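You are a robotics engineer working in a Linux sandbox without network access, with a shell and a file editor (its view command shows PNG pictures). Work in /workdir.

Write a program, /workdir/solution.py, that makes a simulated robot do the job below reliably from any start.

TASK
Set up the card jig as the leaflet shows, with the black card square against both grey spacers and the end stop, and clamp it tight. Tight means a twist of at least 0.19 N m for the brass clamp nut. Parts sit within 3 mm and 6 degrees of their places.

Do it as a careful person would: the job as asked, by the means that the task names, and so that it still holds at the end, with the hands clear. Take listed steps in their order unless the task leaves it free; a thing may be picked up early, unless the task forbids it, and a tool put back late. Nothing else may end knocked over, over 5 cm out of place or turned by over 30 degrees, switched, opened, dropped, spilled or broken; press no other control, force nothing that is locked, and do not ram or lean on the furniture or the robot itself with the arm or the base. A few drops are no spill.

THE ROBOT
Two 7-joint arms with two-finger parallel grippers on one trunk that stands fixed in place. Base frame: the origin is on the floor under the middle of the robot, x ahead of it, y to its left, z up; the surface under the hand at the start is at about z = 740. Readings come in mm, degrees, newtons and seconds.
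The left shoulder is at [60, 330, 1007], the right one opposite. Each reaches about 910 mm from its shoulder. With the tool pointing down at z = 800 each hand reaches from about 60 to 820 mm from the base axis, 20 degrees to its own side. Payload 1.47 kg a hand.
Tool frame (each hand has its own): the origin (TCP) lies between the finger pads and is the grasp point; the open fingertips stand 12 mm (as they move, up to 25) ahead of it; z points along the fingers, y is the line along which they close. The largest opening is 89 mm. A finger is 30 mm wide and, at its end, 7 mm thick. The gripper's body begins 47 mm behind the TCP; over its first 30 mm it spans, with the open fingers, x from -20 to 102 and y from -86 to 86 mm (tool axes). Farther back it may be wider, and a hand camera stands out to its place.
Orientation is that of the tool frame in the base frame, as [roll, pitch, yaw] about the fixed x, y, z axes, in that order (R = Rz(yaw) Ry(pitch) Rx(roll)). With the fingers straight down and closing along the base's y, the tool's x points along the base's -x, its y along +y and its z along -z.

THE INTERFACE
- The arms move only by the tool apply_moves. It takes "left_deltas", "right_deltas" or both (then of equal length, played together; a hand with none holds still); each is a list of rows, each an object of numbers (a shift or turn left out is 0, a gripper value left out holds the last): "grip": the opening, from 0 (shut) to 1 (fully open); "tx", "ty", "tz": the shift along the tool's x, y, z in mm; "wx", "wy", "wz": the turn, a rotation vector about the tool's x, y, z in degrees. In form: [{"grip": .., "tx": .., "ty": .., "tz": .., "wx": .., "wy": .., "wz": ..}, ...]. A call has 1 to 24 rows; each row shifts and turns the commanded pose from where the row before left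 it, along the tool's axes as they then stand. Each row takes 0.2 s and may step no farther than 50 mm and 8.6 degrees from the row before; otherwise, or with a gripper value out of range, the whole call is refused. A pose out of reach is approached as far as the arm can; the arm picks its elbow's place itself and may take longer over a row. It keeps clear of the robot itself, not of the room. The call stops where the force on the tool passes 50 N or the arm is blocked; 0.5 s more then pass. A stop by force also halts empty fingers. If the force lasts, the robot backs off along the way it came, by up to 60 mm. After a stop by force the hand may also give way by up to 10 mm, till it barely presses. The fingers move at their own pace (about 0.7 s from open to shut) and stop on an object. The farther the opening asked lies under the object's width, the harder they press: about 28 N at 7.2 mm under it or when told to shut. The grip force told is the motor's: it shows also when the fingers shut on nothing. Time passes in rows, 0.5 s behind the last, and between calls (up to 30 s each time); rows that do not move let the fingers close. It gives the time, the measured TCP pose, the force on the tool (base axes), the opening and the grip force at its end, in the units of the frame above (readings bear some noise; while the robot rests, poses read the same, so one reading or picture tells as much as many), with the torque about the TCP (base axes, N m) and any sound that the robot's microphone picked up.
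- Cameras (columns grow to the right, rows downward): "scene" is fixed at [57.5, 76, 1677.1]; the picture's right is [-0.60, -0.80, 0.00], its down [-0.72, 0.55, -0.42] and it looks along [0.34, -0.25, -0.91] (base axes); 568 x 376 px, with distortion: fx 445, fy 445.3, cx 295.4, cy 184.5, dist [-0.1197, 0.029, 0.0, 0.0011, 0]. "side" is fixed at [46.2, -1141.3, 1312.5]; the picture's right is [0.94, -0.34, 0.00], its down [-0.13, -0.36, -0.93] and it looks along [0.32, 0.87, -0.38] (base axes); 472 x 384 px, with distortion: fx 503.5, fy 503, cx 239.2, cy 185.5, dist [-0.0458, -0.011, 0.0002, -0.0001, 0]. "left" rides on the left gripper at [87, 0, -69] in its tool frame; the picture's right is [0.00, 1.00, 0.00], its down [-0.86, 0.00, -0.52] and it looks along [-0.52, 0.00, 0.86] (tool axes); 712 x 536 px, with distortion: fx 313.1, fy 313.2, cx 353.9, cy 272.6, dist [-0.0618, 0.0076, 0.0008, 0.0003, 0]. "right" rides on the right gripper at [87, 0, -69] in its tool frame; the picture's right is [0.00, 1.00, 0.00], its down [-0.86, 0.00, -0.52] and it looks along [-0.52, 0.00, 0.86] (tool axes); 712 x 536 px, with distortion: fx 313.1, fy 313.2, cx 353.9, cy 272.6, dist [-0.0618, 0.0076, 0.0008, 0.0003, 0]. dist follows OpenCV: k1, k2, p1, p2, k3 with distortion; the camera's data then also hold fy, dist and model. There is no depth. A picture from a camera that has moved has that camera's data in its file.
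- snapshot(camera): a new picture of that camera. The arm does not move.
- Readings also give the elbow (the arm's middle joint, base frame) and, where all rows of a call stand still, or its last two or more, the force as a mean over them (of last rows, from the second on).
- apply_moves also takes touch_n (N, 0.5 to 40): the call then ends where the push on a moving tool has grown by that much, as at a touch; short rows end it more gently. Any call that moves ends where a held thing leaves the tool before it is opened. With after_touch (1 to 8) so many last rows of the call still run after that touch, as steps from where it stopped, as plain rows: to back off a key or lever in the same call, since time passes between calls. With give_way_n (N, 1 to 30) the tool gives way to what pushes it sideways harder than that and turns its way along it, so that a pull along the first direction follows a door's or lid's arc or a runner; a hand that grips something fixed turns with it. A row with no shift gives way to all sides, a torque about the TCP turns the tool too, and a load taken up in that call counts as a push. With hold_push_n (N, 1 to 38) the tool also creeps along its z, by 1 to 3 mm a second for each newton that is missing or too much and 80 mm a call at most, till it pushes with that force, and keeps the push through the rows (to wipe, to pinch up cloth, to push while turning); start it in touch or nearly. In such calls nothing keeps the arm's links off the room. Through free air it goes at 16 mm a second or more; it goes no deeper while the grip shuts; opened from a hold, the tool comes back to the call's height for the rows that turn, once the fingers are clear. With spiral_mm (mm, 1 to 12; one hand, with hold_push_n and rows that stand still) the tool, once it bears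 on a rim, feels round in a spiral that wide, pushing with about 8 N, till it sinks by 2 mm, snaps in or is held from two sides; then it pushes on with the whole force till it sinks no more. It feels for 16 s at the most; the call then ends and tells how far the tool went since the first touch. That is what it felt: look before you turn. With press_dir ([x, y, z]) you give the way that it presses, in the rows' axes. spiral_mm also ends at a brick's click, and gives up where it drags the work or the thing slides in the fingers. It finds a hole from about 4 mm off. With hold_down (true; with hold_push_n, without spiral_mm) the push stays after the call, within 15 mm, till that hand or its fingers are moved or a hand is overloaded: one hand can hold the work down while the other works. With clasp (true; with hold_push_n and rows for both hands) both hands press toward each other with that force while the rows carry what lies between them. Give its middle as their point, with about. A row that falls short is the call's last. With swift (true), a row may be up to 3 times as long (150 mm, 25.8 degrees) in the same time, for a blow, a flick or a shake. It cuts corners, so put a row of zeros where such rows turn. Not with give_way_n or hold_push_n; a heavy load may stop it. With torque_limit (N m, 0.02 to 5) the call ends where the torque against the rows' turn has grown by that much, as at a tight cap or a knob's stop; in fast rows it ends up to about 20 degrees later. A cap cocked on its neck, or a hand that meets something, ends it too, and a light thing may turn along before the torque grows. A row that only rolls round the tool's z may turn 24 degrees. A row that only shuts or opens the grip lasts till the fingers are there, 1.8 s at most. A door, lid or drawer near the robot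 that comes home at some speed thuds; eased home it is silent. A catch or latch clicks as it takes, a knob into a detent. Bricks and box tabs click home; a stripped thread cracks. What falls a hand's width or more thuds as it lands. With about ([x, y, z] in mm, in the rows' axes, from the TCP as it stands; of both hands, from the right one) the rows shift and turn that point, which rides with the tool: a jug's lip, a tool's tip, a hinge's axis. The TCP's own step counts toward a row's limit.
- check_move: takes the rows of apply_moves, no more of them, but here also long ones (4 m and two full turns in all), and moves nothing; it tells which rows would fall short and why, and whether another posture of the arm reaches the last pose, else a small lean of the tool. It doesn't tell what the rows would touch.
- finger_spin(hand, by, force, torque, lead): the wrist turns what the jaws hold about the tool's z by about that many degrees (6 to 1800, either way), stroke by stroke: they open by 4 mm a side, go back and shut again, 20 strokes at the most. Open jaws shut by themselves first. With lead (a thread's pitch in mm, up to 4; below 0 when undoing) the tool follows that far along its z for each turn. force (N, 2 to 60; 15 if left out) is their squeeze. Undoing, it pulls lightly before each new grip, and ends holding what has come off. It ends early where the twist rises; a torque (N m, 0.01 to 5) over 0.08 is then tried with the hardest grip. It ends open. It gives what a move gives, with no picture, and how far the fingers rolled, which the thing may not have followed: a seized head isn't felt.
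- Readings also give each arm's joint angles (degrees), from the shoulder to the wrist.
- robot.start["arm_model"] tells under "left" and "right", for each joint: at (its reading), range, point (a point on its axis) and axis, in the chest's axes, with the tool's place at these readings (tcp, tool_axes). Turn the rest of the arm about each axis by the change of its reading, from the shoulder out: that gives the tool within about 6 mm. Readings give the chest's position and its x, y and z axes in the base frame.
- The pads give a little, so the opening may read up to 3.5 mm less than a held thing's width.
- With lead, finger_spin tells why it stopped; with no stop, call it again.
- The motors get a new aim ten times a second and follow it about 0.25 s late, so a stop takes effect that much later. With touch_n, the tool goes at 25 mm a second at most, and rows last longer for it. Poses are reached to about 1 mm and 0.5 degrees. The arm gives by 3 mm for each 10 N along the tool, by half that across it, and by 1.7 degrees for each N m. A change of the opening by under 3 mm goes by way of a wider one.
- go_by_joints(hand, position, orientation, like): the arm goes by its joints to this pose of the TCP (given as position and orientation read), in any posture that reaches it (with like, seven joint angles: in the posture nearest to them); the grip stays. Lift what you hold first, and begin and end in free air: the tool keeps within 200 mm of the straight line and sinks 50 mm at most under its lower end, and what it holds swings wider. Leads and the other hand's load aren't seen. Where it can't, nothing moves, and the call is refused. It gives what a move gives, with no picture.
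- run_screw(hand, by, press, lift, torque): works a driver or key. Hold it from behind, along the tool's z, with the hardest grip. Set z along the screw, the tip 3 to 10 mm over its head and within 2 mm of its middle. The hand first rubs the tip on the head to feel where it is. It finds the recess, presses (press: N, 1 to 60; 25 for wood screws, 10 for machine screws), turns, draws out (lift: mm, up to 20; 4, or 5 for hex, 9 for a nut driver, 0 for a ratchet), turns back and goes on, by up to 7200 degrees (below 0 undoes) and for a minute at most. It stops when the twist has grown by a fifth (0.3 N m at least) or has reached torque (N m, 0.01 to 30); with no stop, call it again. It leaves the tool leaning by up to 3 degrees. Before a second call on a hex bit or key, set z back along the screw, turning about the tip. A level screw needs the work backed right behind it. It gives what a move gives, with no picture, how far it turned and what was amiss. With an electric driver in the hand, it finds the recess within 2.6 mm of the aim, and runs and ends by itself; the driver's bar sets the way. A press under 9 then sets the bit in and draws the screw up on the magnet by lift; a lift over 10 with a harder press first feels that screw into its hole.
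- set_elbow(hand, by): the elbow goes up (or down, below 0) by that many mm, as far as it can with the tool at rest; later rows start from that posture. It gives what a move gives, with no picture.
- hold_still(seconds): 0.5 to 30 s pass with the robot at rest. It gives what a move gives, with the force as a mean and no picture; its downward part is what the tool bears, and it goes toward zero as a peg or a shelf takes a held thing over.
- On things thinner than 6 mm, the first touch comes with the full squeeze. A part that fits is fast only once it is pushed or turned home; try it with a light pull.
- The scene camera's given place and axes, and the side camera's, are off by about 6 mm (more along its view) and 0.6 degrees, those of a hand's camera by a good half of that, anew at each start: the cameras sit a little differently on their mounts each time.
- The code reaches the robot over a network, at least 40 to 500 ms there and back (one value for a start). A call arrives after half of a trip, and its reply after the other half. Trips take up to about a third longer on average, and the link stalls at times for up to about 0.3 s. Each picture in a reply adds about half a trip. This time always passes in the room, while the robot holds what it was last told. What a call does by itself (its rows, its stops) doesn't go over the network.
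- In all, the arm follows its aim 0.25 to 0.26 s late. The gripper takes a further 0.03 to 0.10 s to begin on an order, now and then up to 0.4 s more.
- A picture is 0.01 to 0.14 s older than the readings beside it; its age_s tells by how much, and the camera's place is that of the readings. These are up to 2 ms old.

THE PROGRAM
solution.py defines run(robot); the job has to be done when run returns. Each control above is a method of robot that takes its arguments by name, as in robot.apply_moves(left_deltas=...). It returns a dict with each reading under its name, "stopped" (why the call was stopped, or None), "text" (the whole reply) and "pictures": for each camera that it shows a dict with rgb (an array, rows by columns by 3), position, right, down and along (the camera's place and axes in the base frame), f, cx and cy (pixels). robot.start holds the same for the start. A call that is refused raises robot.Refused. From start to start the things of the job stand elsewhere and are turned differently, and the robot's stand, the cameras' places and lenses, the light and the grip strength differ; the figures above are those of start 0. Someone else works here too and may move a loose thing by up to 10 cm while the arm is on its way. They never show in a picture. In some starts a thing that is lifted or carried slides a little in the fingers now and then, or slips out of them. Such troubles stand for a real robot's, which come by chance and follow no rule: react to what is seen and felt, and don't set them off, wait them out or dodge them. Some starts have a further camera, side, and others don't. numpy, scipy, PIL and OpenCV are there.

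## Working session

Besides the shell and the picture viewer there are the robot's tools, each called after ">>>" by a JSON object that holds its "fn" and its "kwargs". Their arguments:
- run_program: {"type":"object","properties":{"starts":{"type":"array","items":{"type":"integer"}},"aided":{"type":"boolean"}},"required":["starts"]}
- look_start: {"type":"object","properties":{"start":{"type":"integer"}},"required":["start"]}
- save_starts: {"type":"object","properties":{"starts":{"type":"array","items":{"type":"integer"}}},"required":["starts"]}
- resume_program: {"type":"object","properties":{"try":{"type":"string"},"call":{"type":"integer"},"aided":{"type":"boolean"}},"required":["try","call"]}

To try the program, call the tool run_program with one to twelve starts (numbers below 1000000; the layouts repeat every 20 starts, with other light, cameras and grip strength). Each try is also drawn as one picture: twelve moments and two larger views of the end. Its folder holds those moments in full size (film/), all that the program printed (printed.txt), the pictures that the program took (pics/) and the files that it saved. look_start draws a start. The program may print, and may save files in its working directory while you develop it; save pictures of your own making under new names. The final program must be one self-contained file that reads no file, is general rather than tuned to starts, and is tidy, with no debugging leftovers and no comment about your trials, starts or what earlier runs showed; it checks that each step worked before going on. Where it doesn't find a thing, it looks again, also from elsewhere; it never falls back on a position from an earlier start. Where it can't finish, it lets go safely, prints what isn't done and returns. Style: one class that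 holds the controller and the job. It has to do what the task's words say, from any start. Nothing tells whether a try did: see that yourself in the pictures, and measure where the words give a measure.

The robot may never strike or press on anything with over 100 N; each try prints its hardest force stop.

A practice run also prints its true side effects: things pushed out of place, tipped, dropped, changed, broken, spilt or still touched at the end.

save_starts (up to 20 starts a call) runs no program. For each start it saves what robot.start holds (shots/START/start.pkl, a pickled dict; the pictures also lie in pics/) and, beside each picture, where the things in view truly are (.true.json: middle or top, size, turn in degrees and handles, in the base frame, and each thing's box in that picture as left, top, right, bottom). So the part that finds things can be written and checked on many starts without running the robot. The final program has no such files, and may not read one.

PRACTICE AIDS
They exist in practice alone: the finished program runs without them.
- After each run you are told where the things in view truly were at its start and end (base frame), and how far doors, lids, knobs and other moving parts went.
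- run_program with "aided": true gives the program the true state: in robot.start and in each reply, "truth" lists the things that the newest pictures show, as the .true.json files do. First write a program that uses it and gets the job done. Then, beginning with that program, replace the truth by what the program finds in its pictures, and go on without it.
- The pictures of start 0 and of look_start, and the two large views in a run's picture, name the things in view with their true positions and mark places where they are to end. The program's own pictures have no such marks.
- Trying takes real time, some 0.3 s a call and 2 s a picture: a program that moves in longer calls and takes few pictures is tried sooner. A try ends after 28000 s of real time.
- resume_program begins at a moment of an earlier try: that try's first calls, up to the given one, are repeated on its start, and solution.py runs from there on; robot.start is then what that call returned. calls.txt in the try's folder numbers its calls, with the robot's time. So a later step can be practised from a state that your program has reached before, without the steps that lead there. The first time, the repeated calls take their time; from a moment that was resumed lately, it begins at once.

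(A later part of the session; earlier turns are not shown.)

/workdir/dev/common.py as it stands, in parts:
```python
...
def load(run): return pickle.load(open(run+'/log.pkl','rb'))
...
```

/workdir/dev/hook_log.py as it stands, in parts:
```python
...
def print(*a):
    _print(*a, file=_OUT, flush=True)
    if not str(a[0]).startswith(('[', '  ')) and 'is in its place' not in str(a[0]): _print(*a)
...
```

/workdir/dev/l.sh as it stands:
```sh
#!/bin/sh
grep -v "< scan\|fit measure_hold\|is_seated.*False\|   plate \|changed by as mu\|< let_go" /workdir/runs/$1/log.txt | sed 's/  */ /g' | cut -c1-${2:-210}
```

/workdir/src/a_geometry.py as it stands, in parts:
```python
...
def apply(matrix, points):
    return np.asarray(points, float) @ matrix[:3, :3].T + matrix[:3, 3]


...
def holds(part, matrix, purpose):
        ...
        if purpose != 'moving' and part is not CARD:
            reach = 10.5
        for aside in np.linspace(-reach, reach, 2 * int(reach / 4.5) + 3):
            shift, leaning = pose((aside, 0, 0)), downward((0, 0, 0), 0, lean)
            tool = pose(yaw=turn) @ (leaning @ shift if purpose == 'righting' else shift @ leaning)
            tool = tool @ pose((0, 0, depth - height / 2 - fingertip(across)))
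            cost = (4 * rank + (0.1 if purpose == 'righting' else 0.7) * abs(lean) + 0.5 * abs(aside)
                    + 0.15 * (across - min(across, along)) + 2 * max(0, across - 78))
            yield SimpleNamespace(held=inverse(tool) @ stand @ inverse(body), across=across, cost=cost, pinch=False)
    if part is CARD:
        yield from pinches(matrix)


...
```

```bash
cd /workdir; dev/l.sh 023_start113 250 | sed -n '/toe clamp is in/,$p' | grep -v "fit take\|go_by\|> rearr\|< rearr\|give_up\|slipped\|push_on_pins" | sed 's/part=brass nut //;s/pinch=False //' | head -40; grep -c "travel failed" runs/023*/log.txt | tr '\n' ' '
```

```text
The toe clamp is in its place.
[1154 c397] < inspect brass nut [135.3 -42.1 -12.7 0. 0. 0.1] -> ([134.9 -41.4 -13. -0. -0. -1.1], (view, view))
[1154 c397] < plan [134.9 -41.4 -13. -0. -0. -1.1] seating -> {hand=right room=7 held=[ 0. 0. 22.9 180. 0. 180. ] across=24.00 cost=0.00 target=[ -2.5 -42.5 28. 0. 0. 60. ]}
[1166 c403] < take -> True held [ -0.2 0. 23.7 -180. 0. -179.7] w 22.90
[1171 c405] DROPPED brass nut [ 96.6 -40.6 38.8 -0.2 -0.2 -88.3]
[1172 c406] !! travel failed right [ -2.6 -42.7 74.7 -180. -0. -119.7] at [ 96.7 -40.5 62.4 -179.8 0.2 92.1] (-36.90, 35.30, 64.40, 118.70, -41.20, 52.60, -41.20) stretch 337.71 wrist 327.18
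[1189 c414] < inspect brass nut [ 96.7 -40.8 -13. -0.2 -0.2 -88.2] -> ([133.1 -59.6 -12.9 180. -0. -0.7], (view, view))
[1189 c414] < plan [133.1 -59.6 -12.9 180. -0. -0.7] righting -> {hand=right room=7 held=[ 0. -0. 23.4 -12. 0. -90. ] across=24.00 cost=11.69 target=[ -50. -140. 6.5 100. 0. 180. ]}
[1216 c423] < take -> True held [ -1.6 0. 23.1 -12. 0. -89.9] w 22.90
[1229 c428] < measure_hold -> True [ -1.2 -0. 22.7 -9.9 0. -89.9] pic 81
[1252 c438] < inspect brass nut [ -49.9 -140.8 -5. 102.2 0.2 179.8] -> ([ -52.8 -142.8 0. 90. -0. -177.1], (view, view))
[1252 c438] < plan [ -52.8 -142.8 0. 90. -0. -177.1] righting -> {hand=left room=7 held=[ -7. 0. 22.4 -106. 0. -90. ] across=24.00 cost=14.82 target=[-50. 140. 0.3 10. 0. -30. ]}
[1279 c448] < take -> True held [ -6.4 0. 21.7 -106.1 -0.1 -90. ] w 24.00
[1292 c453] < measure_hold -> True [ -6.9 -0. 22.2 -105.8 -0.1 -90. ] pic 85
[1313 c463] < inspect brass nut [-49.4 139.6 -5. 10.6 0. -30.1] -> ([-47.9 142.2 -5. 0. -0. 0.8], (view, view))
[1313 c463] < plan [-47.9 142.2 -5. 0. -0. 0.8] seating -> {hand=left room=7 held=[ 0. 0. 22.9 180. 0. 180. ] across=24.00 cost=0.00 target=[ -2.5 -42.5 28. 0. 0. 60. ]}
[1327 c468] < take -> True held [ 0.5 0. 24.4 -180. -0.5 179.9] w 22.70
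[1332 c471] DROPPED brass nut [-10.6 -18.9 48.7 -0.1 0.2 52.7]
[1333 c472] !! travel failed left [ -2.4 -42.3 75.4 -180. 0.5 -120.1] at [ -10.4 -18.6 73. -179.9 0.4 -127.5] (-119.30, -77.80, 118.70, 25.70, -121.30, -89.20, 90.80) stretch 524.44 wrist 112.53
[1354 c482] < inspect brass nut [-10.6 -18.8 7. -0.1 0.1 52.6] -> ([-10.7 -19.1 29.2 2.7 1. 133.7], (view, view))
[1354 c482] < plan [-10.7 -19.1 29.2 2.7 1. 133.7] seating -> {hand=right room=7 held=[ 0. 0. 22.9 180. 0. -0. ] across=24.00 cost=0.62 target=[ -2.5 -42.5 28. 0. 0. -120. ]}
[1372 c487] < take -> True held [ 0.4 0. 23.5 180. -0.1 0.1] w 23.80
[1381 c492] !! travel failed right [ -2.3 -42.1 74.5 180. -0.1 -119.9] at [ -5.6 -37.4 75.1 -179.3 0.1 -30.6] (81.30, 84.00, -97.70, 115.80, -98.00, -94.50, 175.50) stretch 338.67 wrist 327.48
[1390 c496] < measure_hold -> True [ 0.5 -0.1 23.3 180. 0.3 0.1] pic 92
[1408 c505] < inspect brass nut [-51.2 139.4 -5. -0. -0.7 179.7] -> ([-50.9 139.5 -5. 0. -0. -0.5], (view, view))
[1408 c505] < plan [-50.9 139.5 -5. 0. -0. -0.5] seating -> {hand=right room=7 held=[ 0. 0. 22.9 180. 0. 180. ] across=24.00 cost=0.00 target=[ -2.5 -42.5 28. 0. 0. 60. ]}
[1428 c511] < take -> True held [ -0.6 0. 22.9 -180. 0.1 -179.8] w 23.40
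[1439 c516] !! travel failed right [ -2.8 -43. 73.9 -180. -0.1 -119.8] at [ -18.1 12.7 68. -179.6 -0.6 -21.2] (86.50, 85.80, -97.30, 111.80, -96.20, -94.60, 175.40) stretch 337.72 wrist 327.30
[1447 c520] < measure_hold -> True [ -0.3 -0. 22.9 -180. 0.3 -179.8] pic 96
[1465 c529] < inspect brass nut [-51.4 139.6 -5. 0.2 -0.4 -0.2] -> ([-51. 139.7 -4.9 0. -0. 0.6], (view, view))
[1465 c529] < plan [-51. 139.7 -4.9 0. -0. 0.6] seating -> {hand=right room=7 held=[ 0. 0. 22.9 180. 0. 180. ] across=24.00 cost=0.00 target=[ -2.5 -42.5 28. 0. 0. 60. ]}
[1482 c535] < take -> True held [ -0.6 0. 22.2 180. 0.1 179.9] w 23.40
[1493 c540] !! travel failed right [ -2.8 -43. 73.2 -180. -0.1 -120.1] at [ -19.1 12.5 65.4 -179.5 -0.3 -21.4] (86.50, 85.70, -96.90, 112.10, -96.00, -94.50, 175.40) stretch 337.47 wrist 327.58
[1502 c544] < measure_hold -> True [ -0.5 -0. 21.6 -180. -0.1 179.9] pic 100
[1521 c553] < inspect brass nut [-50.5 140.3 -5. 0.1 0.3 -0.2] -> ([-50.5 140.5 -4.9 0. -0. 1. ], (view, view))
[1521 c553] < plan [-50.5 140.5 -4.9 0. -0. 1. ] seating -> {hand=right room=7 held=[ 0. 0. 22.9 180. 0. 180. ] across=24.00 cost=0.00 target=[ -2.5 -42.5 28. 0. 0. 60. ]}
[1538 c559] < take -> True held [ 0.2 0. 23.9 180. -0.1 -179.8] w 23.70
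[1549 c564] !! travel failed right [ -2.4 -42.3 74.9 180. 0.1 -119.8] at [-20. 15.2 66.8 179.9 0.1 -20.2] (86.30, 85.20, -96.60, 110.90, -96.90, -94.50, 175.20) stretch 337.62 wrist 327.36
[1557 c568] < measure_hold -> True [ 1. -0. 24.3 180. -0.5 -179.8] pic 104
[1576 c577] < inspect brass nut [-51.1 140.7 -5. 0.2 0.4 0. ] -> ([-50.7 140.6 -4.9 0. 0. 0.7], (view, view))
runs/023_start104/log.txt:3 runs/023_start106/log.txt:3 runs/023_start107/log.txt:4 runs/023_start108/log.txt:11 runs/023_start109/log.txt:7 runs/023_start111/log.txt:5 runs/023_start112/log.txt:25 runs/023_start113/log.txt:16 runs/023_start114/log.txt:9 runs/023_start115/log.txt:11 runs/023_start116/log.txt:7 runs/023_start117/log.txt:4 
```

```bash
cd /workdir; for s in 104 108 109; do echo == $s; dev/l.sh 023_start$s 220 | sed -n '/toe clamp is in/,$p' | grep -v "fit take\|go_by\|> rearr\|< rearr\|give_up\|slipped\|travel failed" | sed 's/part=brass nut //;s/pinch=False //' | head -28; done
```

```text
== 104
The toe clamp is in its place.
[1274 c403] < inspect brass nut [ -89.7 -134.2 -5.7 0. -0. 0.9] -> ([ -89.5 -134. -4.9 0. 0. 0.3], (view, view))
[1274 c403] < plan [ -89.5 -134. -4.9 0. 0. 0.3] seating -> {hand=left room=7 held=[ 0. 0. 22.9 180. 0. 180. ] across=24.00 cost=1.00 target=[ -2.5 -42.6 28. 0. 0. 60. ]}
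[1304 c415] < take -> True held [ -0.6 0. 23. 180. 0.1 179.8] w 24.10
[1308 c417] DROPPED brass nut [ -2.7 -41.8 49.8 -0.1 -0.1 59.9]
 call 418 apply_moves ['_send2', 'move', 'travel'] {'heard': 'thud'} F [0.3, -0.3, -0.7] w 0.0
[1310 c418] < push_on_pins -> False [ -2.7 -41.8 49.7 -0.1 -0.1 59.9]
[1334 c428] < inspect brass nut [ -2.7 -41.8 7. -0.1 -0.1 59.9] -> None
[1586 c483] < inspect brass nut [ -8.5 -90.8 -1.3 48.2 5. -174.5] -> None
[1635 c496] < inspect brass nut [ 60.9 603.4 -5.2 180. -0. -0.2] -> None
Not finished: the brass nut was not found. Still to do: brass nut, clamping.
[1679 c506] end; real 4988.42 cpu 801.07 pictures 106
SUMMARY seated 6 plate [-0. -0.1 0. 0. 0. -0. ]
== 108
The toe clamp is in its place.
[748 c266] < inspect brass nut [129.8 -43.2 -14. -0. 0. -0. ] -> ([129. -43.8 -13. -0. 0. 2. ], (view, view))
[748 c266] < plan [129. -43.8 -13. -0. 0. 2. ] seating -> {hand=left room=7 held=[ 0. 0. 22.9 180. 0. 180. ] across=24.00 cost=1.00 target=[ -2.5 -42.5 28. 0. 0. 60. ]}
[771 c275] < take -> True held [ -0.8 0. 22.7 -180. 0.1 -179.9] w 22.70
[775 c277] DROPPED brass nut [ -2.1 -42.7 51.1 -0. 0.2 60.1]
[776 c278] < push_on_pins -> False [ -2.5 -43.9 51.2 -0. 0.3 60. ]
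[799 c288] < inspect brass nut [ -2.5 -43.9 7. -0. 0.3 60. ] -> ([ 32.5 -45. 7. 0. -0. 1.2], (view, view))
[799 c288] < plan [ 32.5 -45. 7. 0. -0. 1.2] seating -> {hand=left room=3.50 held=[ 0. 0. 22.9 180. 0. 180. ] across=24.00 cost=7.35 target=[ -2.5 -42.5 28. 0. 0. 60. ]}
[827 c297] < take -> True held [ 0.4 0. 22.7 180. 0.1 179.9] w 24.00
[831 c299] DROPPED brass nut [ -2. -42.7 50.1 -0. -0.1 60.3]
[832 c300] < push_on_pins -> False [ -2.5 -42.9 50.3 -0. -0.1 60.2]
[857 c310] < inspect brass nut [ -2.5 -42.9 7. -0. -0.1 60.2] -> ([ 29.7 -45.1 7. 180. -0. 1.2], (view, view))
[857 c310] < plan [ 29.7 -45.1 7. 180. -0. 1.2] righting -> None
[857 c310] < plan [ 29.7 -45.1 7. 180. -0. 1.2] moving -> {hand=right room=3.50 held=[ -0. 0. 20.9 0. 0. 180. ] across=24.00 cost=5.89 target=[-50. 140. -2. 180. 0. 0.]}
[874 c315] < take -> True held [ 0.3 0. 22.6 0. 0.2 -179.7] w 23.40
[880 c319] < measure_hold -> True [ 0.9 0.1 22.7 -0. 0.6 -179.7] pic 61
[899 c328] < inspect brass nut [-51. 140.7 -5. 180. -0.8 -0. ] -> ([-51.5 140.6 -4.9 180. 0. 0.6], (view, view))
[899 c328] < plan [-51.5 140.6 -4.9 180. 0. 0.6] righting -> {hand=right room=7 held=[ 0. -0. 23.4 12. 0. 90. ] across=24.00 cost=11.73 target=[ 0. -140. 6.5 -100. 0. 0. ]}
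[915 c333] < take -> True held [-0.2 0. 23.3 12.1 -0. 90.1] w 23.60
[924 c337] < measure_hold -> True [-0.1 0.1 23.6 10.9 -0. 90.1] pic 65
[951 c349] < inspect brass nut [ -1.6 -139.3 -5. -101.1 0.2 0. ] -> ([ -3.7 -142.6 -0.1 90. -0. 176.2], (view, view))
[951 c349] < plan [ -3.7 -142.6 -0.1 90. -0. 176.2] righting -> {hand=left room=7 held=[ -7. -0. 22.4 -102. 0. -90. ] across=24.00 cost=13.33 target=[ -50. -140. 0.4 10. 0. -30. ]}
[977 c358] < take -> True held [ -7.8 0. 22.2 -102. -0.2 -90. ] w 24.00
[1011 c373] < inspect brass nut [ -49.4 -139.1 -5. 9.9 -0.3 -30. ] -> ([ -32.9 -110.8 -5. 180. -0. -0.3], (view, view))
[1011 c373] < plan [ -32.9 -110.8 -5. 180. -0. -0.3] righting -> {hand=left room=7 held=[ 0. 0. 23.4 -16. 0. -90. ] across=24.00 cost=16.23 target=[-50. 140. 6.1 100. 0. -30. ]}
[1029 c378] < take -> False held [ 0. 0. 23.4 -16. 0. -90. ] w 37.90
[1047 c386] < inspect brass nut [ -32.9 -110.8 -5. 180. -0. -0.3] -> ([ -33.1 -110.8 -5. 180. -0. 0.1], (view, view))
[1047 c386] < plan [ -33.1 -110.8 -5. 180. -0. 0.1] righting -> {hand=left room=7 held=[ 0. 0. 23.4 16. 0. 90. ] across=24.00 cost=16.27 target=[ -50. 140. 6.1 -100. 0. 150. ]}
== 109
The toe clamp is in its place.
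[918 c314] < inspect brass nut [-104.7 -7.2 -5.1 -0.1 -0. -0.8] -> ([-104.2 -7.4 -4.9 0. -0. 0.7], (view, view))
[918 c314] < plan [-104.2 -7.4 -4.9 0. -0. 0.7] seating -> {hand=left room=7 held=[ 0. 0. 22.9 180. 0. 180. ] across=24.00 cost=1.00 target=[ -2.5 -42.5 28. 0. 0. 60. ]}
[937 c322] < take -> True held [ 0.4 0. 23.4 -180. -0.2 179.9] w 23.60
[941 c324] DROPPED brass nut [-29.5 -33.7 46.4 -0.2 -0.1 45.3]
[942 c325] < push_on_pins -> False [-28.5 -33.2 46.4 -0.2 -0.1 45.4]
[963 c335] < inspect brass nut [-28.5 -33.2 7. -0.2 -0.1 45.4] -> ([-66.3 -21.3 7. 0. -0. 1.1], (view, view))
[963 c335] < plan [-66.3 -21.3 7. 0. -0. 1.1] seating -> {hand=left room=7 held=[ 0. 0. 22.9 180. 0. 180. ] across=24.00 cost=1.00 target=[ -2.5 -42.5 28. 0. 0. 60. ]}
[986 c345] < take -> True held [ 0.1 0. 23.7 -180. 0.1 -179.8] w 23.50
[990 c347] DROPPED brass nut [ -2.7 -42.4 51.4 0.1 0.2 59.7]
[991 c348] < push_on_pins -> False [ -2.7 -42.4 51.5 0.1 0.2 59.7]
[1013 c358] < inspect brass nut [ -2.7 -42.4 7. 0.1 0.2 59.7] -> ([-29.1 -34.5 7.1 180. 0. -1.4], (view, view))
[1013 c358] < plan [-29.1 -34.5 7.1 180. 0. -1.4] righting -> None
[1013 c358] < plan [-29.1 -34.5 7.1 180. 0. -1.4] moving -> None
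[1013 c358] > push_clear brass nut [-29.1 -34.5 7.1 180. 0. -1.4]
Not finished: the fingers cannot get at the brass nut. Still to do: brass nut, clamping.
[1027 c360] end; real 3647.15 cpu 468.63 pictures 65
SUMMARY seated 6 plate [0. 0. 0. 0. 0. 0.]
```

```bash
cd /workdir; cat > dev/tc.py <<'EOF'
exec(open('/workdir/dev/common.py').read())
for run in sys.argv[2:]:
  D=load('/workdir/runs/'+run); last=None; print(run)
  for i,e in enumerate(D['log']):
    s=[(apply(inverse(D['jig'][e['hand']]),t['centre']).round(),t['yaw'],t['tilt']) for t in e['truth'] or [] if t['name']==sys.argv[1]]
    s=[x for x in s if x[0][1]<200]
    if s and e['nseated']>=5 and (last is None or norm(s[0][0]-last)>1.8): print('  ',i,e['call'],e['by'][:3],e['nseated'],s[0],'prev',pi if last is not None else ''); last=s[0][0]
    if s: pi=(i,e['call'],e['by'][:3])
EOF
python dev/tc.py 'metal card' 023_start1{08,12,13,14,15,16,11,07}; dev/l.sh 023_start108 200 | tail -22
```

```text
023_start108
   39 190 ['look_at', 'measure_gaps', 'square_card'] 5 (array([-4., -0., 12.]), -90.0, 0) prev 
   40 200 ['look_at', 'measure_gaps', 'square_card'] 5 (array([-1.,  9., 12.]), -90.0, 0) prev (39, 190, ['look_at', 'measure_gaps', 'square_card'])
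   58 307 ['look_at', 'inspect', 'g'] 6 (array([-1.,  6., 12.]), -90.0, 0) prev (57, 293, ['take', 'g', 'place'])
   61 319 ['carry', 'set_down', 'rearrange'] 6 (array([-1.,  3., 12.]), -90.0, 0) prev (60, 312, ['take', 'g', 'rearrange'])
023_start112
   48 218 ['look_at', 'measure_gaps', 'square_card'] 5 (array([-3.,  2., 12.]), -90.0, 0) prev 
   49 228 ['look_at', 'measure_gaps', 'square_card'] 5 (array([-1.,  9., 12.]), -89.0, 0) prev (48, 218, ['look_at', 'measure_gaps', 'square_card'])
   57 265 ['carry', 'set_down', 'rearrange'] 5 (array([-1., 11., 21.]), -90.0, 22) prev (56, 258, ['take', 'g', 'rearrange'])
   58 271 ['look_at', 'inspect', 'g'] 5 (array([-1., -1., 12.]), -90.0, 0) prev (57, 265, ['carry', 'set_down', 'rearrange'])
   64 303 ['look_at', 'inspect', 'g'] 5 (array([-3., -3., 12.]), -89.0, 0) prev (63, 292, ['take', 'g', 'place'])
   75 366 ['look_at', 'inspect', 'g'] 6 (array([-3., -7., 18.]), -88.0, 33) prev (74, 354, ['take', 'g', 'place'])
   82 392 ['look_at', 'inspect', 'g'] 6 (array([-3., -5., 12.]), -88.0, 0) prev (81, 384, ['look_at', 'inspect', 'g'])
023_start113
   45 226 ['look_at', 'measure_gaps', 'square_card'] 5 (array([-4.,  6., 12.]), -90.0, 0) prev 
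   46 236 ['look_at', 'measure_gaps', 'square_card'] 5 (array([-2.,  9., 12.]), -90.0, 0) prev (45, 226, ['look_at', 'measure_gaps', 'square_card'])
   61 324 ['look_at', 'inspect', 'g'] 5 (array([-3.,  5., 12.]), -90.0, 0) prev (60, 318, ['carry', 'set_down', 'rearrange'])
   70 368 ['look_at', 'inspect', 'g'] 5 (array([-2.,  3., 12.]), -90.0, 0) prev (69, 356, ['take', 'g', 'rearrange'])
023_start114
   62 304 ['look_at', 'measure_gaps', 'square_card'] 5 (array([-3.,  2., 11.]), 90.0, 0) prev 
   63 314 ['look_at', 'measure_gaps', 'square_card'] 5 (array([-1.,  9., 11.]), 90.0, 0) prev (62, 304, ['look_at', 'measure_gaps', 'square_card'])
023_start115
   63 276 ['look_at', 'measure_gaps', 'square_card'] 5 (array([-4.,  2., 12.]), -90.0, 0) prev 
   64 286 ['look_at', 'measure_gaps', 'square_card'] 5 (array([-2.,  9., 12.]), -90.0, 0) prev (63, 276, ['look_at', 'measure_gaps', 'square_card'])
023_start116
   53 234 ['look_at', 'measure_gaps', 'square_card'] 5 (array([-4.,  2., 13.]), -90.0, 0) prev 
   54 244 ['look_at', 'measure_gaps', 'square_card'] 5 (array([-2.,  9., 13.]), -90.0, 0) prev (53, 234, ['look_at', 'measure_gaps', 'square_card'])
   68 311 ['look_at', 'inspect', 'g'] 5 (array([-2.,  7., 13.]), -90.0, 0) prev (67, 305, ['carry', 'set_down', 'rearrange'])
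   88 442 ['look_at', 'measure_gaps', 'square_card'] 7 (array([-2.,  9., 13.]), -90.0, 0) prev (87, 431, ['look_at', 'measure_gaps', 'square_card'])
023_start111
   47 224 ['look_at', 'measure_gaps', 'square_card'] 5 (array([-3.,  1., 12.]), -90.0, 0) prev 
   48 234 ['look_at', 'measure_gaps', 'square_card'] 5 (array([-2.,  8., 12.]), -91.0, 0) prev (47, 224, ['look_at', 'measure_gaps', 'square_card'])
023_start107
   44 212 ['look_at', 'measure_gaps', 'square_card'] 5 (array([-3.,  2., 13.]), -90.0, 0) prev 
   45 222 ['look_at', 'measure_gaps', 'square_card'] 5 (array([-2.,  9., 13.]), -90.0, 0) prev (44, 212, ['look_at', 'measure_gaps', 'square_card'])
[1222 c448] fit take brass nut [-44.4 120. -4.8 -0. 0. -1.8] 0.97 moved [ 0.1 0. -0. -0. 0. -0. ] pic 83
[1228 c451] < take -> True held [ 0.1 0. 23.3 -180. -0.2 180. ] w 23.40
[1232 c454] < measure_hold -> True [ 0.6 0.2 22.6 180. -0.6 180. ] pic 84
[1242 c461] < push_on_pins -> True [ -2.6 -42.5 34.3 0.2 -0.1 60.4]
[1244 c464] fit place brass nut [ -2.4 -42.5 34.4 0.1 0. 60.4] 0.93 moved [ 0.1 -0.1 0.1 -0.1 0.1 0. ] pic 85
[1244 c464] < is_seated step brass nut [ -2.4 -42.5 34.4 0.1 0. 60.4] -> True
The brass nut is in its place.
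[1255 c469] fit measure_gaps grey spacer [25.3 48.4 8.1 0. -0. 0.5] 0.82 moved [-0.4 -1.8 0. 0. -0. -0. ] pic 86
[1255 c469] fit measure_gaps grey spacer [-30.6 49.8 7.9 0. 0. 1.7] 0.80 moved [-0.2 -0.2 -0. 0. 0. 0.4] pic 86
[1255 c469] fit measure_gaps end stop [50.3 6.9 10. -0. 0. 89.8] 0.81 moved [-0.3 0.2 0. -0. 0. 0.2] pic 86
[1255 c469] fit measure_gaps black card [-1.9 9. 12.6 -0. -0. -0.4] 0.49 moved [-0.2 -0.1 0.1 -0. -0. 0. ] pic 86
[1259 c472] fit measure_gaps grey spacer [25.6 48.5 8.2 0. -0. 0.4] 0.69 moved [ 0.3 0. 0. 0. -0. -0.1] pic 87
[1259 c472] fit measure_gaps grey spacer [-30.1 50. 7.9 0. 0. 3.3] 0.63 moved [ 0.5 0.2 -0. -0. 0. 1.6] pic 87
[1259 c472] fit measure_gaps end stop [50.4 7. 10. -0. 0. 89.9] 0.81 moved [ 0.1 -0.1 0. -0. 0. 0.1] pic 87
[1259 c472] fit measure_gaps black card [-1.7 9. 12.6 -0. -0. -0.4] 0.46 moved [ 0. -0.1 0.1 -0. -0. 0.1] pic 87
[1263 c475] fit measure_gaps grey spacer [25.4 48.5 8.1 0. -0. -2.2] 0.55 moved [-0.2 0. -0. -0. -0. -2.6] pic 88
[1263 c475] fit measure_gaps grey spacer [-30.1 50. 7.9 0. 0. 3.7] 0.87 moved [-0. 0.1 -0. -0. 0. 0.3] pic 88
[1263 c475] fit measure_gaps end stop [50.5 7.2 10. -0. 0. 89.9] 0.81 moved [ 0.2 -0.1 0. -0. 0. 0.1] pic 88
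[1263 c475] fit measure_gaps black card [-1.7 8.5 12.6 -0. -0. -0.2] 0.51 moved [ 0.1 -0.5 0.1 -0. -0. 0.2] pic 88
Not finished: the card is no longer seen on the riser. Still to do: clamping.
[1268 c477] end; real 3965.71 cpu 497.49 pictures 89
SUMMARY seated 7 plate [0. 0. 0. 0. 0. 0.]
```

```bash
cd /workdir; sed -n '/^\[951 c349\] < plan/,/^\[1215/p' runs/023_start108/log.txt | grep -v "< scan\|   plate\|> rearr\|< rearr\|is_seated" | sed 's/  */ /g;s/part=brass nut //;s/pinch=False //' | cut -c1-230 | head -50; grep -h "travel failed" runs/023_start1{04,06,07,09,11,14,15,16,17}/log.txt | sed 's/  */ /g' | awk -F'[()]' '{split($2,a,", "); if (a[6]<15) print}' | cut -c1-220 | head
```

```text
[951 c349] < plan [ -3.7 -142.6 -0.1 90. -0. 176.2] righting -> {hand=left room=7 held=[ -7. -0. 22.4 -102. 0. -90. ] across=24.00 cost=13.33 target=[ -50. -140. 0.4 10. 0. -30. ]}
 call 352 go_by_joints left [12.7, -41.7, -8.6, 138.3, -5.8, 83.0, -133.3] -> [15.6, 3.4, 39.4, 115.0, -2.5, 62.5, -138.0]
[971 c355] fit take brass nut [ -2.8 -142.5 -0.3 90. 0. 176.3] 0.92 moved [-0.2 0. 0.2 0. 0.1 -0. ] pic 68
[977 c358] < take -> True held [ -7.8 0. 22.2 -102. -0.2 -90. ] w 24.00
 call 362 apply_moves ['_send2', 'move', 'travel'] {'stopped': 'stopped in row 4 (left hand): the force on the tool changed by as much'} F [0.7, 1.2, -0.8] w 24.0
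[990 c362] !! travel failed left [ -41.2 -124.6 27.9 -179.9 -68. -119.9] at [ -40.5 -123.6 43.6 -179.1 -68.1 -120.7] (13.70, 84.00, 54.70, 63.70, -160.80, -45.50, 71.30) stretch 467.73 wrist 124.06
 call 363 apply_moves ['_send2', 'move', 'shift'] {'stopped': 'stopped in row 2 (left hand): the force on the tool changed by as much'} F [-0.3, 0.2, 0.1] w 24.0
[994 c365] < let_go -> [ -49.4 -139.1 28.1 9.9 -0.3 -30. ]
[1011 c373] < inspect brass nut [ -49.4 -139.1 -5. 9.9 -0.3 -30. ] -> ([ -32.9 -110.8 -5. 180. -0. -0.3], (view, view))
[1011 c373] < plan [ -32.9 -110.8 -5. 180. -0. -0.3] righting -> {hand=left room=7 held=[ 0. 0. 23.4 -16. 0. -90. ] across=24.00 cost=16.23 target=[-50. 140. 6.1 100. 0. -30. ]}
[1029 c378] !! travel failed left [ -33. -126.1 48.3 -180. 16. -90.3] at [ -37.6 -22.4 92. -179.6 12.6 -99.5] (-110.30, -76.20, 128.50, 24.80, -140.30, -95.80, 130.60) stretch 613.18 wrist 152.90
[1029 c378] < take -> False held [ 0. 0. 23.4 -16. 0. -90. ] w 37.90
[1047 c386] < inspect brass nut [ -32.9 -110.8 -5. 180. -0. -0.3] -> ([ -33.1 -110.8 -5. 180. -0. 0.1], (view, view))
[1047 c386] < plan [ -33.1 -110.8 -5. 180. -0. 0.1] righting -> {hand=left room=7 held=[ 0. 0. 23.4 16. 0. 90. ] across=24.00 cost=16.27 target=[ -50. 140. 6.1 -100. 0. 150. ]}
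[1066 c392] !! travel failed left [-33.1 -95.5 48.3 180. 16. 90.1] at [-39.9 114.6 146.5 179.7 9.6 -0.1] (-87.30, -63.60, 91.70, 98.70, -116.30, -94.20, 175.50) stretch 462.97 wrist 332.04
[1066 c392] < take -> False held [ 0. 0. 23.4 16. 0. 90. ] w 37.90
[1084 c399] < inspect brass nut [ -33.1 -110.8 -5. 180. -0. 0.1] -> ([ -33.2 -110.7 -5. 180. -0. 0.4], (view, view))
[1084 c399] < plan [ -33.2 -110.7 -5. 180. -0. 0.4] righting -> {hand=left room=7 held=[ 0. 0. 23.4 16. 0. 90. ] across=24.00 cost=24.33 target=[ -50. 140. 6.1 -100. 0. 150. ]}
[1104 c405] !! travel failed left [-33.3 -95.5 48.3 180. 16. 90.4] at [-39.3 114.1 147.4 179.9 9.8 -0.6] (-87.80, -63.40, 92.20, 97.80, -116.80, -94.30, 175.60) stretch 462.68 wrist 332.35
[1104 c405] < take -> False held [ 0. 0. 23.4 16. 0. 90. ] w 37.90
[1124 c412] < inspect brass nut [ -33.2 -110.7 -5. 180. -0. 0.4] -> ([ -33. -110.9 -5. 180. -0. -0.5], (view, view))
[1124 c412] < plan [ -33. -110.9 -5. 180. -0. -0.5] righting -> {hand=left room=7 held=[ 0. 0. 23.4 -16. 0. -90. ] across=24.00 cost=24.17 target=[-50. 140. 6.1 100. 0. -30. ]}
[1142 c417] !! travel failed left [ -33.1 -126.2 48.3 -180. 16. -90.5] at [ -39.1 -23.2 90.9 -179.5 12.7 -99.3] (-108.80, -75.70, 126.60, 27.50, -138.90, -95.10, 129.70) stretch 613.18 wrist 152.78
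[1142 c417] < take -> False held [ 0. 0. 23.4 -16. 0. -90. ] w 37.90
[1160 c425] < inspect brass nut [ -33. -110.9 -5. 180. -0. -0.5] -> ([ -33.2 -111. -5. 180. -0. -0.4], (view, view))
[1160 c425] < plan [ -33.2 -111. -5. 180. -0. -0.4] righting -> {hand=right room=7 held=[ 0. 0. 23.4 16. 0. 90. ] across=24.00 cost=30.02 target=[ -50. 140. 6.1 -100. 0. 30. ]}
[1173 c428] fit take brass nut [ -33. -110.9 -5.1 180. 0. -1.2] 0.69 moved [ 0.1 -0.1 -0. -0. -0. -0. ] pic 79
[1179 c431] < take -> True held [-0.2 0. 22.4 15.7 0. 89.9] w 23.70
[1187 c435] fit measure_hold brass nut [ -49.9 140.4 18.1 -101.2 -0.1 30.3] 0.73 moved [ 0.1 0.5 -0.1 -0.5 -0. -0. ] pic 80
[1187 c435] fit measure_hold brass nut [ -49.9 140.5 17.3 -105.8 -0.1 30.3] 0.66 moved [0.1 1.3 0.5 6.9 0. 0. ] pic 80
[1187 c435] fit measure_hold brass nut [-49.5 139.9 20.3 -97.2 -0.1 30.3] 0.66 moved [ 0.2 -1.6 -0.7 -8.5 -0. 0. ] pic 80
[1187 c435] fit measure_hold brass nut [ -51.3 143.4 17.2 -101. -0.1 30.3] 0.22 moved [ 0.4 -0.3 -0.5 -0.3 -0. -0. ] pic 80
[1187 c435] fit measure_hold brass nut [-50.1 140.1 15.1 -95. -0.1 30.3] 0.27 moved [-0.3 -0.3 1.4 5.7 0. 0. ] pic 80
[1187 c435] fit measure_hold brass nut [ -50.5 141.9 22.1 -100.3 -0.1 30.3] 0.27 moved [ 0.3 0.2 -0.3 0.5 0. 0. ] pic 80
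[1187 c435] fit measure_hold brass nut [ -51.6 142.8 17.2 -114. -0.1 30.3] 0.23 moved [-0.2 -0. -0.8 -1.3 -0. 0. ] pic 80
[1187 c435] fit measure_hold brass nut [-51.3 143.1 14.2 -91. -0.1 30.2] 0.63 moved [ 0.2 2.7 -0.7 -2.3 0. -0. ] pic 80
[1187 c435] fit measure_hold brass nut [ -50. 140.6 16.9 -105.9 -0.1 30.3] 0.70 moved [ 0.1 -2.4 1.1 6.8 0. 0. ] pic 80
[1187 c435] fit measure_hold brass nut [-49.3 139.2 15.5 -86.8 -0.1 30.3] 0.23 moved [-0. -0.4 0.3 1.9 0. -0. ] pic 80
[1187 c435] fit measure_hold brass nut [ -50.2 141.2 25.8 -118.6 -0.1 30.4] 0.35 moved [ 0.2 -2.9 -2.4 -5.9 -0. 0. ] pic 80
[1187 c435] fit measure_hold brass nut [-50.4 141.3 19.7 -89.2 -0.1 30.3] 0.38 moved [ 0.1 2.5 -0.9 -0.5 0. 0. ] pic 80
[1187 c435] fit measure_hold brass nut [ -53.6 146.8 17.7 -103.1 -0.1 30.3] 0.36 moved [ 0. -2.6 -0.4 -2.4 -0. 0. ] pic 80
[1187 c435] fit measure_hold brass nut [ -50.2 140.9 16.5 -102. -0.1 30.3] 0.75 moved [ 0.1 -2.9 -2. -1.3 -0. 0. ] pic 80
[1187 c435] fit measure_hold brass nut [ -52.7 145.3 21.4 -103.3 -0.1 30.3] 0.38 moved [ 0.1 -1. 0. -2.6 -0. 0. ] pic 80
[1187 c435] fit measure_hold brass nut [ -53.6 145.7 15.8 -113.4 -0.1 30.3] 0.36 moved [-0.4 -0.3 -1. -0.7 0. 0. ] pic 80
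[1187 c435] fit measure_hold brass nut [-53.7 146.9 15.6 -89.7 -0.1 30.3] 0.17 moved [ 0. -0.5 0.3 -1. -0. -0. ] pic 80
[1187 c435] fit measure_hold brass nut [ -50.4 141.2 14.6 -107.6 -0.1 30.3] 0.54 moved [-0. -0.8 -1.4 5.1 0. -0. ] pic 80
[1187 c435] fit measure_hold brass nut [-51.4 142.9 13.8 -92.6 -0.1 30.3] 0.68 moved [-0. -0.5 1. -3.9 0. -0. ] pic 80
[1187 c435] fit measure_hold brass nut [ -52.3 144.4 20.5 -112.2 -0.1 30.3] 0.41 moved [-0.1 0.3 -0.8 0.5 0. 0. ] pic 80
[1187 c435] fit measure_hold brass nut [-52.7 145.3 20.8 -89.1 -0.1 30.3] 0.17 moved [ 0.1 -0.3 0.2 -0.4 0. -0. ] pic 80
[1187 c435] fit measure_hold brass nut [ -51.6 145. 11.1 -102.2 -0.1 30.3] 0.27 moved [ 0.9 0.5 -0.6 -1.5 -0. 0. ] pic 80
```

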